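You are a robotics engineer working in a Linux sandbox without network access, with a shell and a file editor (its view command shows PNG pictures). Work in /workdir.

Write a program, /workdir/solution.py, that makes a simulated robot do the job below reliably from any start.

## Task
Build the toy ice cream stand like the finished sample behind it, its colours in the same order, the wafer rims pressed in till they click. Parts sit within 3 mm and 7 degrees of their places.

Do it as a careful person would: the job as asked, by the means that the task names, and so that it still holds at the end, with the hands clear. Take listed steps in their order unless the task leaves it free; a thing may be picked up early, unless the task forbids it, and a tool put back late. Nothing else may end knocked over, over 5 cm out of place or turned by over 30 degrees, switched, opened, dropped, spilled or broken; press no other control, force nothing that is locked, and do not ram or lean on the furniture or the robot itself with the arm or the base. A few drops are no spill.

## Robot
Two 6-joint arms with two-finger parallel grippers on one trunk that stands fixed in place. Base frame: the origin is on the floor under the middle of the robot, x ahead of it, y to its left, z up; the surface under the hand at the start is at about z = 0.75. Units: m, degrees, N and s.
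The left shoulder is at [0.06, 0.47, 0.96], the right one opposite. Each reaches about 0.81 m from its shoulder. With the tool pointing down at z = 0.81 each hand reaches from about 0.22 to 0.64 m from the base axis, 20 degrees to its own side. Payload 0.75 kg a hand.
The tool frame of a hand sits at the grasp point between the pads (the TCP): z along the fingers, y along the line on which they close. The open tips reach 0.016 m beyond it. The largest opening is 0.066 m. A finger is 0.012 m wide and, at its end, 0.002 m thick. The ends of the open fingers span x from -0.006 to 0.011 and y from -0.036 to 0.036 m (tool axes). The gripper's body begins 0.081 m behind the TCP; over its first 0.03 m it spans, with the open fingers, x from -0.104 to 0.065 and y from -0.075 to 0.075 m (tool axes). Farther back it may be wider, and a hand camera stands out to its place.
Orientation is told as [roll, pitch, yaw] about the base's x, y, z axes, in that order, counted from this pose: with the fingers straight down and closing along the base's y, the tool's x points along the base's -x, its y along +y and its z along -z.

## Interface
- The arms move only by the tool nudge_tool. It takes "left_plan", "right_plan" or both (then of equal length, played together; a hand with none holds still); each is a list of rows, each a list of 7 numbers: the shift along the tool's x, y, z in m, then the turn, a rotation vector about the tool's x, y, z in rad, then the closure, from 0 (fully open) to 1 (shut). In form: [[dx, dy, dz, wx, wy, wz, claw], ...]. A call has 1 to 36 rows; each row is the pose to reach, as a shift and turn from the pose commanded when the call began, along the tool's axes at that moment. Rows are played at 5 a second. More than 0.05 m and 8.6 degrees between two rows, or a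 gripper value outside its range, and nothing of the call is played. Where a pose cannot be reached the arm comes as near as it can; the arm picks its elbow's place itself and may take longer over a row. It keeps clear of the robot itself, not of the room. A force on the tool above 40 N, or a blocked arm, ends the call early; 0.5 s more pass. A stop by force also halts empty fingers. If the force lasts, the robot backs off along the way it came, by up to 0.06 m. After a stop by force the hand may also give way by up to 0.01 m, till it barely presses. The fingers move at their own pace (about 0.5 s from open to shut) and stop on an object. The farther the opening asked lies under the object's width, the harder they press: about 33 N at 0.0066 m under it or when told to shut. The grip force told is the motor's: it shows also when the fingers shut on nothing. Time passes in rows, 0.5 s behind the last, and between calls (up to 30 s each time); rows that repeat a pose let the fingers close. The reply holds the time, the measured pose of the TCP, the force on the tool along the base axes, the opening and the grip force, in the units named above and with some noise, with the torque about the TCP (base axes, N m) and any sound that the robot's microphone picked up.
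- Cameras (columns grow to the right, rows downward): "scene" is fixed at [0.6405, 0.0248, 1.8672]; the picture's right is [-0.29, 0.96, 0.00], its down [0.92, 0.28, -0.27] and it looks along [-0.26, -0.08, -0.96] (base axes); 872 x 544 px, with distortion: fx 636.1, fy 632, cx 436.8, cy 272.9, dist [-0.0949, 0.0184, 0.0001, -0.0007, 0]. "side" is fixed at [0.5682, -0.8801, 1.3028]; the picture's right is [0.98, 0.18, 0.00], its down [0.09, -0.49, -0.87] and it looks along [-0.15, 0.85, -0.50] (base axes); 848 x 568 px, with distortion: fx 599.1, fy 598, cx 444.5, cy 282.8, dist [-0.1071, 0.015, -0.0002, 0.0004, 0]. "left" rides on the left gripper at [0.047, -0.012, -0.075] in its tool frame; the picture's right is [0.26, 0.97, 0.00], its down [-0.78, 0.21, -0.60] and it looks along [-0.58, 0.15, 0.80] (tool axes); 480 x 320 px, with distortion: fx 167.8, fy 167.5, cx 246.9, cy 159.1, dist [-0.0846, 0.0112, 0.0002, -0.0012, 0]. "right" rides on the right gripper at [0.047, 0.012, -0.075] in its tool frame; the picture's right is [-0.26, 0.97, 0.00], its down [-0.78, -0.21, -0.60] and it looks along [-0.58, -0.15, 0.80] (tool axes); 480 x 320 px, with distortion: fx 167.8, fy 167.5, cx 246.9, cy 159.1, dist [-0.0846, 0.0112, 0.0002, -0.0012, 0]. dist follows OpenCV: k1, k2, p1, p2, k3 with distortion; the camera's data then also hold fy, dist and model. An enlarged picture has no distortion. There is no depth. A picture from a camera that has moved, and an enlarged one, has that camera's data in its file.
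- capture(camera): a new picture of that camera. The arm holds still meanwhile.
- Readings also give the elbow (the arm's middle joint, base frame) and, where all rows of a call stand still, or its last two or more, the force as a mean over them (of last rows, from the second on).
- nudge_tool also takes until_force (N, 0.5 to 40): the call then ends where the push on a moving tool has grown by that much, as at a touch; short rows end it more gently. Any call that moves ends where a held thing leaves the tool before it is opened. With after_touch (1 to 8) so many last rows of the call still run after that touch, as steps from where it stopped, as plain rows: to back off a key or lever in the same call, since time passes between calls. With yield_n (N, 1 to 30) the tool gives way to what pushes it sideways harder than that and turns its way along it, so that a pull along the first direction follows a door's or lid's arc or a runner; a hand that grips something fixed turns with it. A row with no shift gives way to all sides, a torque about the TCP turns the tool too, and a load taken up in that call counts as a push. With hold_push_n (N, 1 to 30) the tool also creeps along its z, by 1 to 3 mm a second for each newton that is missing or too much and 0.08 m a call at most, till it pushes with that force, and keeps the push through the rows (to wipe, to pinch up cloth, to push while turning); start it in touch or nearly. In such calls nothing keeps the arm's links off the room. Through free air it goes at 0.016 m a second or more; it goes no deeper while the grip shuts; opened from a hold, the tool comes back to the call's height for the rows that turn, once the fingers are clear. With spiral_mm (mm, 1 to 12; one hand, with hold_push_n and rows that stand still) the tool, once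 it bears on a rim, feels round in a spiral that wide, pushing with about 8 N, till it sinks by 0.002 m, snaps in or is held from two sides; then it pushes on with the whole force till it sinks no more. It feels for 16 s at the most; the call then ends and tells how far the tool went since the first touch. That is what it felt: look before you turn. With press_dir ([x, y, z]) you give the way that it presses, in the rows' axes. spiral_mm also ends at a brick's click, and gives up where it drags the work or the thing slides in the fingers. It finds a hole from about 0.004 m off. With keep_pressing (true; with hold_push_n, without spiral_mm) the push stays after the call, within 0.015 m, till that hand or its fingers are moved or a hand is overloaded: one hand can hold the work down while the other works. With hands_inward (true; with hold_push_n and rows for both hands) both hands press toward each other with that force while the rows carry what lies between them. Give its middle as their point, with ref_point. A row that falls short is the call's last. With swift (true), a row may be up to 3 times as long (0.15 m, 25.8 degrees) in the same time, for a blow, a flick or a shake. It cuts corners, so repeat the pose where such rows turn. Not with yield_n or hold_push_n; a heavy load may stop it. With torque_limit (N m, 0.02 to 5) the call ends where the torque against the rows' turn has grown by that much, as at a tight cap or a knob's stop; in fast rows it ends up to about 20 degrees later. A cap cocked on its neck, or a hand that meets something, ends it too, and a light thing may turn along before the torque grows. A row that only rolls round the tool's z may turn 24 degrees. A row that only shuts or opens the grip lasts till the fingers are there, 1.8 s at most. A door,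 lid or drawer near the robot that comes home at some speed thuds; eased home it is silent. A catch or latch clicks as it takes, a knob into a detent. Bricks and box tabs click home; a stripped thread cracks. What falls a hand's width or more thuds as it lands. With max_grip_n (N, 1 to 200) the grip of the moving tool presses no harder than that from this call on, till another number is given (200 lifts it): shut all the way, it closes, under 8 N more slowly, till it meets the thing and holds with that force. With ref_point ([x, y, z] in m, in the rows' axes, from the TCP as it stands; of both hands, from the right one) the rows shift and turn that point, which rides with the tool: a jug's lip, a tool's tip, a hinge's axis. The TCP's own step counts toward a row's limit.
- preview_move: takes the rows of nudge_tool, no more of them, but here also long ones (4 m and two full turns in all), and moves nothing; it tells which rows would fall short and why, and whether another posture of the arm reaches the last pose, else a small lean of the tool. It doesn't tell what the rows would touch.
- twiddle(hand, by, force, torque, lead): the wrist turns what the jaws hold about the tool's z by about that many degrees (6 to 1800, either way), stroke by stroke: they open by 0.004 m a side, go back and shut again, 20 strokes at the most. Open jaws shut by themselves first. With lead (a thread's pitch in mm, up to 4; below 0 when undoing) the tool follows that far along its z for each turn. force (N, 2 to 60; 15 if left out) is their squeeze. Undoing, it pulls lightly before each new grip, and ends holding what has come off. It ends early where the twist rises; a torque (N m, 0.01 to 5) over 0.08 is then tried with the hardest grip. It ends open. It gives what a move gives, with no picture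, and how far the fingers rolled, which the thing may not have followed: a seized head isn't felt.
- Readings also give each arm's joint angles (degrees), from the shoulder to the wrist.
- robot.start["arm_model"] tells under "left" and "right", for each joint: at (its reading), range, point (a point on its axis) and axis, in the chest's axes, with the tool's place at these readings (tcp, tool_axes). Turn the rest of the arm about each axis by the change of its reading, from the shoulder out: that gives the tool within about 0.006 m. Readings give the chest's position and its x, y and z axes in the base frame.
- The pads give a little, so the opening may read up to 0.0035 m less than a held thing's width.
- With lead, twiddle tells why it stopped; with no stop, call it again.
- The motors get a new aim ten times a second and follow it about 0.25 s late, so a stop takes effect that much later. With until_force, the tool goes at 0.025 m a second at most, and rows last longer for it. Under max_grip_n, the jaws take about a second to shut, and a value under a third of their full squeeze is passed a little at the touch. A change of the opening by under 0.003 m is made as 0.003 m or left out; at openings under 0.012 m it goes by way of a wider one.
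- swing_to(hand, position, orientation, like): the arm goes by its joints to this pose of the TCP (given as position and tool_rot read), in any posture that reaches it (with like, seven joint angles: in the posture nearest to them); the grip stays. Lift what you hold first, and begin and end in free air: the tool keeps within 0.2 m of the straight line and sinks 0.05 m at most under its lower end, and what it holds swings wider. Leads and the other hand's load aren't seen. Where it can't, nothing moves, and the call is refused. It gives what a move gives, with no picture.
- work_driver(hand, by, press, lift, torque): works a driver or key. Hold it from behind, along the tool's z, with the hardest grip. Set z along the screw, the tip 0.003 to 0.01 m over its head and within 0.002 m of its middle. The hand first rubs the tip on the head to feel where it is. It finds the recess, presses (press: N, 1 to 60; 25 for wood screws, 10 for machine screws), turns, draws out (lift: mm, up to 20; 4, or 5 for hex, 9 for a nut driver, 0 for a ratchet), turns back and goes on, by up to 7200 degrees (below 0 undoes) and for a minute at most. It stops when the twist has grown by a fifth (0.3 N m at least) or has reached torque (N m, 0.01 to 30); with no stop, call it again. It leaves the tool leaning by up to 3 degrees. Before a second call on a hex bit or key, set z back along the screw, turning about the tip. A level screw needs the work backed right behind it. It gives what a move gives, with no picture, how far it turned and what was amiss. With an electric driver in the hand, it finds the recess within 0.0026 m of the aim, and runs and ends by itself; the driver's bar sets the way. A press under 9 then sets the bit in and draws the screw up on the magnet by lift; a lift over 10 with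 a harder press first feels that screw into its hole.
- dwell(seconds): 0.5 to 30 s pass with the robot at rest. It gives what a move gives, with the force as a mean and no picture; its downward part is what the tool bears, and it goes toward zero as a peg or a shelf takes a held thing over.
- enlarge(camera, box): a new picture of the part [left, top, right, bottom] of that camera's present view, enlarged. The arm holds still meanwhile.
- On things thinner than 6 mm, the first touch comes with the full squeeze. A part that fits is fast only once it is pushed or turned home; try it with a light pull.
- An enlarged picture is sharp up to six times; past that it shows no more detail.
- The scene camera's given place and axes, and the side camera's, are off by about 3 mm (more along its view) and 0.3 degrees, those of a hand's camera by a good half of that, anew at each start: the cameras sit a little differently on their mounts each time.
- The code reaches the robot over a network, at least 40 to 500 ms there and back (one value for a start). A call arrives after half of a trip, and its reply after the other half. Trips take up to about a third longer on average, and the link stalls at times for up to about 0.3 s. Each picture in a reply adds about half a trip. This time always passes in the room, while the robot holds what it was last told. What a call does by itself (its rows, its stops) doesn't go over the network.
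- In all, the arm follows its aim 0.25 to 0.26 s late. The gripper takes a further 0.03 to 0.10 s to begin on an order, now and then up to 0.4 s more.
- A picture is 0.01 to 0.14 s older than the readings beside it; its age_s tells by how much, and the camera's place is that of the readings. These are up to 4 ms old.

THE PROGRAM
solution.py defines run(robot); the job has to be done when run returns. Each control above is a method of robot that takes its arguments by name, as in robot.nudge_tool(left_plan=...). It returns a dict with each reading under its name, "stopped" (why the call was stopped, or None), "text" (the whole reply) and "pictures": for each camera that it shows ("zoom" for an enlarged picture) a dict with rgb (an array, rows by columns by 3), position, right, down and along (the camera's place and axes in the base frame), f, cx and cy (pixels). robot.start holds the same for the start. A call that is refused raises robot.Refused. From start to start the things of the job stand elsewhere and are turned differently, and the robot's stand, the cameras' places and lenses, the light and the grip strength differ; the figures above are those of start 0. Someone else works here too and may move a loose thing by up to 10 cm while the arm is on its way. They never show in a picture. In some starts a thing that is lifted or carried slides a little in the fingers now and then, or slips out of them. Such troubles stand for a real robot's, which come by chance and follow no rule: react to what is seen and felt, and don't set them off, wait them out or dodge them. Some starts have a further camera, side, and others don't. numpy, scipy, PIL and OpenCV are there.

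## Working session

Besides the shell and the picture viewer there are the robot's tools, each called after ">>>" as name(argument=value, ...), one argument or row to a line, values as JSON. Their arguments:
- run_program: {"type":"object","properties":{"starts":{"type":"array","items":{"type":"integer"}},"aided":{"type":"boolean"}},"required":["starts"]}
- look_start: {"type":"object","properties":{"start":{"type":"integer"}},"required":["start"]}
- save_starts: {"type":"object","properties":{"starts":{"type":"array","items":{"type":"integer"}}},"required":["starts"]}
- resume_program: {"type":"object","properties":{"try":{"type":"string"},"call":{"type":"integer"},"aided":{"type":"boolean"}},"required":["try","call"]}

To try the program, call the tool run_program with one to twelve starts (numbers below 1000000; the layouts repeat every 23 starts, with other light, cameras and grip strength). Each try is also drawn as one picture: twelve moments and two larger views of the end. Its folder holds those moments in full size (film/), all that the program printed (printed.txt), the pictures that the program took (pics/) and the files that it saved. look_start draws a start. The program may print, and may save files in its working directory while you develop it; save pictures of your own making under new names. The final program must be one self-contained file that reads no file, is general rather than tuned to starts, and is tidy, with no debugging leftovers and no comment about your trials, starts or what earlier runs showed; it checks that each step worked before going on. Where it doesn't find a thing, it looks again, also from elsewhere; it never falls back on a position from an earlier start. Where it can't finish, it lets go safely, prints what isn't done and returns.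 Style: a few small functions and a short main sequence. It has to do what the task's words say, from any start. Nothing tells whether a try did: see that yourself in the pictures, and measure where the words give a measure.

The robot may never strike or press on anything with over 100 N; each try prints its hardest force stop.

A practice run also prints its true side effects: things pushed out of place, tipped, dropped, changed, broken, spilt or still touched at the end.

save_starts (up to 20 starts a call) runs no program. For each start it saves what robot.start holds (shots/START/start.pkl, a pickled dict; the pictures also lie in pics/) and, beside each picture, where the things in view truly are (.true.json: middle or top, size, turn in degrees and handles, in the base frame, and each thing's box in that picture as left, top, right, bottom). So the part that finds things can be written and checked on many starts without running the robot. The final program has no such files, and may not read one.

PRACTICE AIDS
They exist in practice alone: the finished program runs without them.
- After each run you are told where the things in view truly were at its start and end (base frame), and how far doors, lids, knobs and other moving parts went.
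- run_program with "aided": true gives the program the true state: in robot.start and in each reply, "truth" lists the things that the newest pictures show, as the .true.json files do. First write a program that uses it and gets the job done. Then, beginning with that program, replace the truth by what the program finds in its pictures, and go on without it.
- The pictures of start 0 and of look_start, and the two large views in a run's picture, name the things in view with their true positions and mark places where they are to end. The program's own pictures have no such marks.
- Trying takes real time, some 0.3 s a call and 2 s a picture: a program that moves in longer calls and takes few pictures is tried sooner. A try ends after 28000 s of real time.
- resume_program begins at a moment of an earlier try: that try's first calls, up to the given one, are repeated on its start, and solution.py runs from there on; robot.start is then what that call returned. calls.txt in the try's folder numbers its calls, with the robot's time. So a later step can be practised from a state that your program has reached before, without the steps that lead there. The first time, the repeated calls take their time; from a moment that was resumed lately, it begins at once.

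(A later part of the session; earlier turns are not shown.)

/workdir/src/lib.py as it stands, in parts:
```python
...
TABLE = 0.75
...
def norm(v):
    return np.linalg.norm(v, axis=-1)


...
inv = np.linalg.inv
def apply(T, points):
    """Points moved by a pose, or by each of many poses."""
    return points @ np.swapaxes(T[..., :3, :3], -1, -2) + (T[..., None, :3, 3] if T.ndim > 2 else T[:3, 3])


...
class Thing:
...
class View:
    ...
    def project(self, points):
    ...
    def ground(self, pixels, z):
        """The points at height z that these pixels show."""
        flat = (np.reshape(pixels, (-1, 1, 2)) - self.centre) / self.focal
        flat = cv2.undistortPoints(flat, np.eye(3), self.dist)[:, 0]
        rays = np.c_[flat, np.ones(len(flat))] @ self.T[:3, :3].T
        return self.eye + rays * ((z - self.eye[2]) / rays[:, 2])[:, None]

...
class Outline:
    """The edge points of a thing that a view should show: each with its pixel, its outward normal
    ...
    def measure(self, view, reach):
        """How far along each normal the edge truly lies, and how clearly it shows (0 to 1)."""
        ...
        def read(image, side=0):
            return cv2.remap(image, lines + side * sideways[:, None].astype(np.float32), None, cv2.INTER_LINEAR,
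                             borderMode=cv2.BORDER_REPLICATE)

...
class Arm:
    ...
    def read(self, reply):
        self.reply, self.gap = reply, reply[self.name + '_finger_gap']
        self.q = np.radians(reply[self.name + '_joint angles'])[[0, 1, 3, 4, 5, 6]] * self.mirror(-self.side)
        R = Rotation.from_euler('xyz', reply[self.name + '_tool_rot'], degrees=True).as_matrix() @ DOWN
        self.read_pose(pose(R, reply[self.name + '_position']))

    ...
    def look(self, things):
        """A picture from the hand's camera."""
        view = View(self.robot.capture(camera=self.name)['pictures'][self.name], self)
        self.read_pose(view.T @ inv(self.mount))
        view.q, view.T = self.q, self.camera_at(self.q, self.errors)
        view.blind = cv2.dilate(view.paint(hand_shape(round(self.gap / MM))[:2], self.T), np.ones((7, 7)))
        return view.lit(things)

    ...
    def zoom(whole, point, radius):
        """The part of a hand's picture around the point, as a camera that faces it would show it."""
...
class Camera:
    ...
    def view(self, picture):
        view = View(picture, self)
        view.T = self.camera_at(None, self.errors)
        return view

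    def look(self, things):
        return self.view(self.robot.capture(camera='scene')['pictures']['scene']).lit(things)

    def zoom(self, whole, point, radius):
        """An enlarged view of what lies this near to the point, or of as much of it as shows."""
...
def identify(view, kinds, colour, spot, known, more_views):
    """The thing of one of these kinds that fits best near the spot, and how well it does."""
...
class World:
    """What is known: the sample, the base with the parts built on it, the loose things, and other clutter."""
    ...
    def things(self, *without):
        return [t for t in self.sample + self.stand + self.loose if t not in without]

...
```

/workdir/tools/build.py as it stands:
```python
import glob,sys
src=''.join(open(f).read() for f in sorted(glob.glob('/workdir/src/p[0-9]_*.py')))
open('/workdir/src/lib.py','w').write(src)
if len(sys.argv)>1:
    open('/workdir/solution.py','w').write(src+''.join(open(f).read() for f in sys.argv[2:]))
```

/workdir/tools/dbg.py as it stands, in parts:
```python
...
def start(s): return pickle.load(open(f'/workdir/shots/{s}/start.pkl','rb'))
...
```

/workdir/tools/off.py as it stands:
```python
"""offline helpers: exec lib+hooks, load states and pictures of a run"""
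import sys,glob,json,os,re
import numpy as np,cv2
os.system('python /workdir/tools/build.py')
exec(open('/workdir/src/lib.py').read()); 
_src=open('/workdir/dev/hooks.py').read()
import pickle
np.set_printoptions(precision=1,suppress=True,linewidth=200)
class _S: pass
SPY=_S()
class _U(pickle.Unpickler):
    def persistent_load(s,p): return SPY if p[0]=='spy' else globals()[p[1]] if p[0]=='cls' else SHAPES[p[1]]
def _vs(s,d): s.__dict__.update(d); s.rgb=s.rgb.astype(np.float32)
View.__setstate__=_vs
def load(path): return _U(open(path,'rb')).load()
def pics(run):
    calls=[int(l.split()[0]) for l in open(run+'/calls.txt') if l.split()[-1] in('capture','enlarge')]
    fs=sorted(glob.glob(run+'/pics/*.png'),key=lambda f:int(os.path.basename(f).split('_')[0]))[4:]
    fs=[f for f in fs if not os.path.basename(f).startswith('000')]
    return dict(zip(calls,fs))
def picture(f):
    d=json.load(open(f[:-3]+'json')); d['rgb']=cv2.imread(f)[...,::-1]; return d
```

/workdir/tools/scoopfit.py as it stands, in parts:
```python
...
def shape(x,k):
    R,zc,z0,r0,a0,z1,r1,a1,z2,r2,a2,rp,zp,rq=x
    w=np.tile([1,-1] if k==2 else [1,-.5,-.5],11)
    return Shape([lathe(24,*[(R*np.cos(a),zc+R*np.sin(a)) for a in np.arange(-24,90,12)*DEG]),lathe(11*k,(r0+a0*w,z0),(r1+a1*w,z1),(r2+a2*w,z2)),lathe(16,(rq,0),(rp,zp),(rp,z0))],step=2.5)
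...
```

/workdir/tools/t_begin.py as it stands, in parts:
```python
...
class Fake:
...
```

View /workdir/v/a.png

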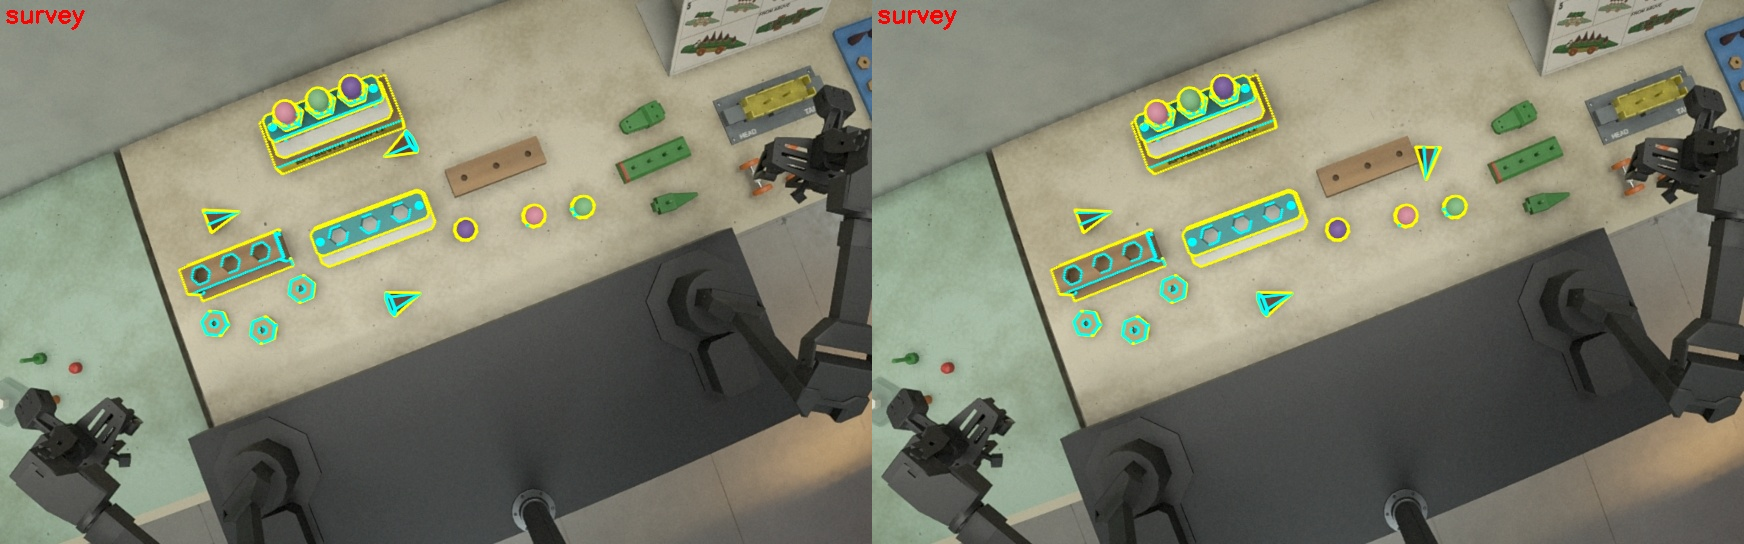

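```bash
cd /workdir && cat tools/t_begin.py tools/fake.py | head -90; python - <<'E'
exec(open('/workdir/tools/off.py').read())
w=load(sorted(glob.glob('runs/030_start7/survey*.pkl'))[0])[0]
P=pics('runs/030_start7')
for n,f in sorted(P.items())[:14]:
    if 'zoom' not in f: continue
    v=w.camera.view(picture(f)); v.table=w.view.table
    spot=v.ground(v.centre,TABLE+.02)[0]
    known=[t for t in w.things() if t.colour!='wood' or t.kind=='plinth']
    if min(norm(spot[:2]-c) for c in ([.487,.4],[.487,-.2]))<.08:
        print(n,spot*1000,[(k,round(identify(v,[k],'wood',spot,w.sample,())[1],2)) for k in('rack','board')])
E
```

```text
exec(open('/workdir/tools/off.py').read())
import time
K={'stand base':'base','cone deck':'deck','stand pillar':'pillar','wafer cone':'cone','wafer rim':'rim','ice cream scoop':'scoop','wooden cone stand':'rack','peg board':'board'}
class Fake:
        s.d=pickle.load(open(path,'rb')); s.start=s.d['start']; s.start['pictures'].setdefault('scene',s.d['scene']); s.h={h:[x for x in s.d['hand'] if x[0]==h] for h in SIDES}; s.i={h:0 for h in SIDES}
    def capture(s,camera):
        if camera=='scene': return {'pictures':{'scene':s.d['scene']}}
        x=s.h[camera][s.i[camera]%8]; s.i[camera]+=1; [a for a in s.world.arms if a.name==camera][0].q=x[1]
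        return {'pictures':{camera:x[3]}}
    def enlarge(s,camera,box):
        p=s.d['scene']; v=View(p); W,H=v.size
        c=cv2.undistortPoints(((np.reshape(box,(2,1,2))-v.centre)/v.focal).astype(float),np.eye(3),v.dist)[:,0]
        f=min(W/abs(c[1,0]-c[0,0]),H/abs(c[1,1]-c[0,1])); m=c.mean(0); cx,cy=W/2-m[0]*f,H/2-m[1]*f
        X,Y=np.meshgrid((np.arange(W)-cx)/f,(np.arange(H)-cy)/f); P=apply(v.T,np.stack([X,Y,np.ones_like(X)],-1))
        out=cv2.remap(p['rgb'],v.project(P).astype(np.float32),None,cv2.INTER_CUBIC)
        for t in s.d['tiles']:
            u=np.stack([X*t['f']+t['cx'],Y*t['f']+t['cy']],-1).astype(np.float32); ok=((u>1)&(u<np.array(t['rgb'].shape[1::-1])-2)).all(-1)
            if ok.any(): out[ok]=cv2.remap(t['rgb'],u,None,cv2.INTER_CUBIC)[ok]
        return {'pictures':{'zoom':dict(rgb=out,position=p['position'],right=p['right'],down=p['down'],along=p['along'],f=f,cx=cx,cy=cy)}}
def _f(s,path): s.q=path[-1]
Arm.follow=_f; Arm.grip=lambda s,g:None
def one(path):
    t0=time.time(); r=Fake(path); w=r.world=World(r); w.begin(); truth=r.d['truth']
    mine=w.loose+[w.base]*bool(w.base); pairs=[]
    for t in mine:
        c=[x for x in truth if K.get(x['name'])==t.kind]
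        if c: pairs.append((t,min(c,key=lambda x:norm(t.middle-x['centre']))))
    good=[(t,x) for t,x in pairs if t.kind!='cone' and norm(t.middle-x['centre'])<.012]
    k=np.polyfit([x['centre'][0]+1j*x['centre'][1] for t,x in good],[t.middle[0]+1j*t.middle[1] for t,x in good],1); out=[]; es=[]
    for t,x in pairs:
        z=np.polyval(k,x['centre'][0]+1j*x['centre'][1]); e=(t.middle-[z.real,z.imag,x['centre'][2]])*1000; dt=tilt_of(t.T)/DEG-x.get('tilt',0); es.append(norm(e))
        if norm(e)>2 or abs(dt)>4: out.append(f'{t.kind}{e}t{x.get("tilt",0)}{dt:+.0f}')
    w.camera.robot=None; w.view.memory={}
    for a in w.arms: a.robot=None
    pickle.dump(([(t.kind,t.T,t.colour) for t in w.sample],(w.base.kind,w.base.T),[(t.kind,t.T,t.colour) for t in w.loose],[a.errors for a in w.arms],w.flavours,w.clutter),open('/workdir/v/begin%d.pkl'%(int(re.findall(r'start(\d+)',path)[0])%23),'wb'))
    return path.split('/')[-2]+' %.0fs scale %.2f%% med %.1f '%(time.time()-t0,(abs(k[0])-1)*100,np.median(es))+' '.join(f[:2] for f in w.flavours.values())+f' missing {w.missing()} '+' '.join(out)
if __name__=='__main__':
    from multiprocessing import Pool
    cv2.setNumThreads(1)
    fs=[f for a in (sys.argv[1:] or ['0[1-9]?_']) for f in sorted(glob.glob(f'/workdir/runs/{a}*/data.pkl'))]
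    for x in Pool(2).imap(one,fs): print(x,flush=True)
import sys; sys.path[:0]=['/workdir/tools']
from dbg import *
class Fake:
    def __init__(s,n):
        s.d=pickle.load(open(f'/workdir/runs/010_start{n}/data.pkl','rb')); s.start=s.d['start']; s.n=0
    def capture(s,camera): return {'pictures':{'scene':s.d['scene']}}
    def enlarge(s,camera,box):
        s.n+=1
        p=s.d['scene']; v=View(p); W,H=v.size
        c=cv2.undistortPoints(((np.reshape(box,(2,1,2))-v.centre)/v.focal).astype(float),np.eye(3),v.dist)[:,0]
        f=min(W/abs(c[1,0]-c[0,0]),H/abs(c[1,1]-c[0,1])); m=c.mean(0); cx,cy=W/2-m[0]*f,H/2-m[1]*f
        X,Y=np.meshgrid((np.arange(W)-cx)/f,(np.arange(H)-cy)/f); P=apply(v.T,np.stack([X,Y,np.ones_like(X)],-1))
        out=cv2.remap(p['rgb'],v.project(P).astype(np.float32),None,cv2.INTER_CUBIC)
        for t in s.d['tiles']:
            u=np.stack([X*t['f']+t['cx'],Y*t['f']+t['cy']],-1).astype(np.float32); ok=((u>1)&(u<np.array(t['rgb'].shape[1::-1])-2)).all(-1)
            if ok.any(): out[ok]=cv2.remap(t['rgb'],u,None,cv2.INTER_CUBIC)[ok]
        return {'pictures':{'zoom':dict(rgb=out,position=p['position'],right=p['right'],down=p['down'],along=p['along'],f=f,cx=cx,cy=cy)}}
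if __name__=='__main__':
    ims=[]
    for n in range(46,58):
        r=Fake(n); v=View(r.d['scene']); 
        out=[(t['name'],t['centre']) for t in truth(n-46) if not v.shows(v.project(np.array(t['centre'])),15) and abs(t['centre'][1])<.62 and 'croc' not in t['name']]
        print(n,v.eye,int(v.focal[0]),len(r.d['tiles']),out)
        print('   ',*[np.round(norm(np.array(x)[:3])*1000,1) for x in r.d['settle'][5]],'|',*[np.round(norm(np.array(x)[:3])*1000,1) for x in r.d['settle'][13]])
    for n,c in ((51,(.377,-.247)),(55,(.602,-.269)),(55,(.369,-.328)),(46,(.624,-.232)),(51,(.541,.199)),(57,(.641,.03))):
        r=Fake(n); v=View(r.d['scene']); p=v.project(np.array([*c,.776])); w=.055*v.scale(np.array([*c,.776]))
        ims.append(r.enlarge('scene',[*(p-[w*1.6,w]),*(p+[w*1.6,w])])['pictures']['zoom']['rgb'][:,164:-164,::-1])
    mont(ims,3,'v/a.png',.75)
```

```bash
cd /workdir && cat > tools/t_wood.py <<'E'
exec(open('/workdir/tools/t_begin.py').read().split("def one")[0])
def holes_seen(t,v):
    l=Outline(t,v); off,clear=l.measure(v,2); P=apply(inv(t.T),l.points)
    inner=(np.abs(P[:,1])<.022)&(np.abs(P[:,0])<.095)&(P[:,2]>t.shape.corners[:,2].max()-.001)
    return ((clear>.1)&(np.abs(off)<1.5))[inner].mean() if inner.any() else -1
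def scores(v,spot,known):
    out=''
    for k in('rack','board'):
        t,s=identify(v,[k],'wood',spot,known,()); out+=' %s %.2f h%.2f'%(k[0],s,holes_seen(t,v))
    return out
def one(path):
    n=int(re.findall(r'start(\d+)',path)[0])%23; r=Fake(path); w=r.world=World(r)
    sample,base,loose,*_=pickle.load(open(f'/workdir/v/begin{n}.pkl','rb')); known=[Thing(*k) for k in sample]
    view=w.camera.look([]); out=str(n)
    for k in loose:
        if k[0] in('rack','board'):
            spot=view.ground(view.project(Thing(*k).middle),TABLE+.02)[0]; out+=' |'+k[0]+scores(w.camera.zoom(view,spot,.18),spot,known)
    return out
if __name__=='__main__':
    w=load(sorted(glob.glob('runs/030_start7/survey*.pkl'))[0])[0]
    for n,f in sorted(pics('runs/030_start7').items())[:12]:
        if 'zoom' not in f: continue
        v=w.camera.view(picture(f)); v.table=w.view.table; spot=v.ground(v.size/2,TABLE+.02)[0]
        if min(norm(spot[:2]-c) for c in ([.487,.4],[.487,-.2]))<.09: print(n,spot*1000,scores(v,spot,w.sample))
    from multiprocessing import Pool
    cv2.setNumThreads(1)
    for x in Pool(2).imap(one,sorted(glob.glob('/workdir/runs/0[12]?_*/data.pkl'))): print(x,flush=True)
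E
export OMP_NUM_THREADS=1 OPENBLAS_NUM_THREADS=1; time python tools/t_wood.py
```

```text
7 [486.5 417.7 770. ]  r 0.62 h1.00 b 0.63 h0.32
8 [ 490.1 -201.1  770. ]  r 0.11 h0.03 b 0.98 h0.37
0 |rack r 0.74 h1.00 b 0.58 h0.28 |board r 0.10 h0.03 b 0.86 h0.25
1 |rack r 0.93 h1.00 b 0.64 h0.35 |board r 0.10 h0.13 b 0.93 h0.45
2 |rack r 0.87 h1.00 b 0.43 h0.50 |board r 0.30 h0.09 b 0.97 h0.40
3 |rack r 0.80 h1.00 b 0.39 h0.12 |board r 0.09 h0.06 b 0.96 h0.33
4 |rack r 0.85 h1.00 b 0.39 h0.04 |board r 0.28 h0.07 b 0.97 h0.46
5 |rack r 0.50 h0.96 b 0.35 h0.00 |board r 0.13 h0.10 b 0.78 h0.34
6 |rack r 0.72 h1.00 b 0.37 h0.52 |board r 0.08 h0.20 b 0.97 h0.60
7 |rack r 0.67 h1.00 b 0.34 h0.05 |board r 0.27 h0.10 b 0.98 h0.39
8 |rack r 0.63 h1.00 b 0.11 h0.14 |board r 0.08 h0.14 b 0.97 h0.36
9 |rack r 0.90 h1.00 b 0.42 h0.15 |board r 0.29 h0.05 b 0.80 h0.40
10 |rack r 0.61 h1.00 b 0.36 h0.38 |board r 0.13 h0.21 b 0.96 h0.36
11 |rack r 0.41 h1.00 b 0.26 h0.19 |board r 0.29 h0.10 b 0.97 h0.31
0 |rack r 0.84 h1.00 b 0.69 h0.00 |board r 0.10 h0.08 b 0.97 h0.32
1 |rack r 0.55 h1.00 b 0.42 h0.20 |board r 0.32 h0.08 b 0.98 h0.38
12 |rack r 0.72 h1.00 b 0.42 h0.32 |board r 0.20 h0.07 b 0.96 h0.39
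13 |rack r 0.89 h1.00 b 0.43 h0.28 |board r 0.28 h0.04 b 0.97 h0.38
14 |rack r 0.60 h1.00 b 0.33 h0.28 |board r 0.15 h0.03 b 0.95 h0.33
15 |rack r 0.86 h1.00 b 0.65 h0.17 |board r 0.10 h0.17 b 0.97 h0.40
17 |rack r 0.84 h1.00 b 0.70 h0.30 |board r 0.34 h0.00 b 0.96 h0.33
18 |rack r 0.86 h1.00 b 0.39 h0.35 |board r 0.09 h0.09 b 0.65 h0.40
16 |rack r 0.85 h1.00 b 0.38 h0.16 |board r 0.11 h0.27 b 0.83 h0.39
19 |rack r 0.55 h1.00 b 0.33 h0.00 |board r 0.09 h0.00 b 0.95 h0.32
20 |rack r 0.80 h1.00 b 0.29 h0.15 |board r 0.09 h0.07 b 0.95 h0.35
21 |rack r 0.85 h1.00 b 0.43 h0.07 |board r 0.33 h0.10 b 0.97 h0.36
22 |rack r 0.86 h1.00 b 0.71 h0.17 |board r 0.29 h0.07 b 0.97 h0.45
real	0m24.126s
user	0m40.547s
sys	0m2.757s
```

```bash
cd /workdir && wc -l src/p*.py && ls runs | tail -20
```

```text
  278 src/p1_geometry.py
  253 src/p2_pictures.py
  223 src/p3_arm.py
  191 src/p4_finding.py
   60 src/p5_calibration.py
  241 src/p6_planning.py
  223 src/p7_world.py
  347 src/p8_job.py
 1816 total
025_start16
025_start17
025_start18
025_start19
025_start20
025_start21
025_start22
026_start39
026_start42
026_start43
026_start44
026_start45
027_start6
028_start0
028_start20
029_start8
030_start11
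030_start20
030_start7
030_start8
```

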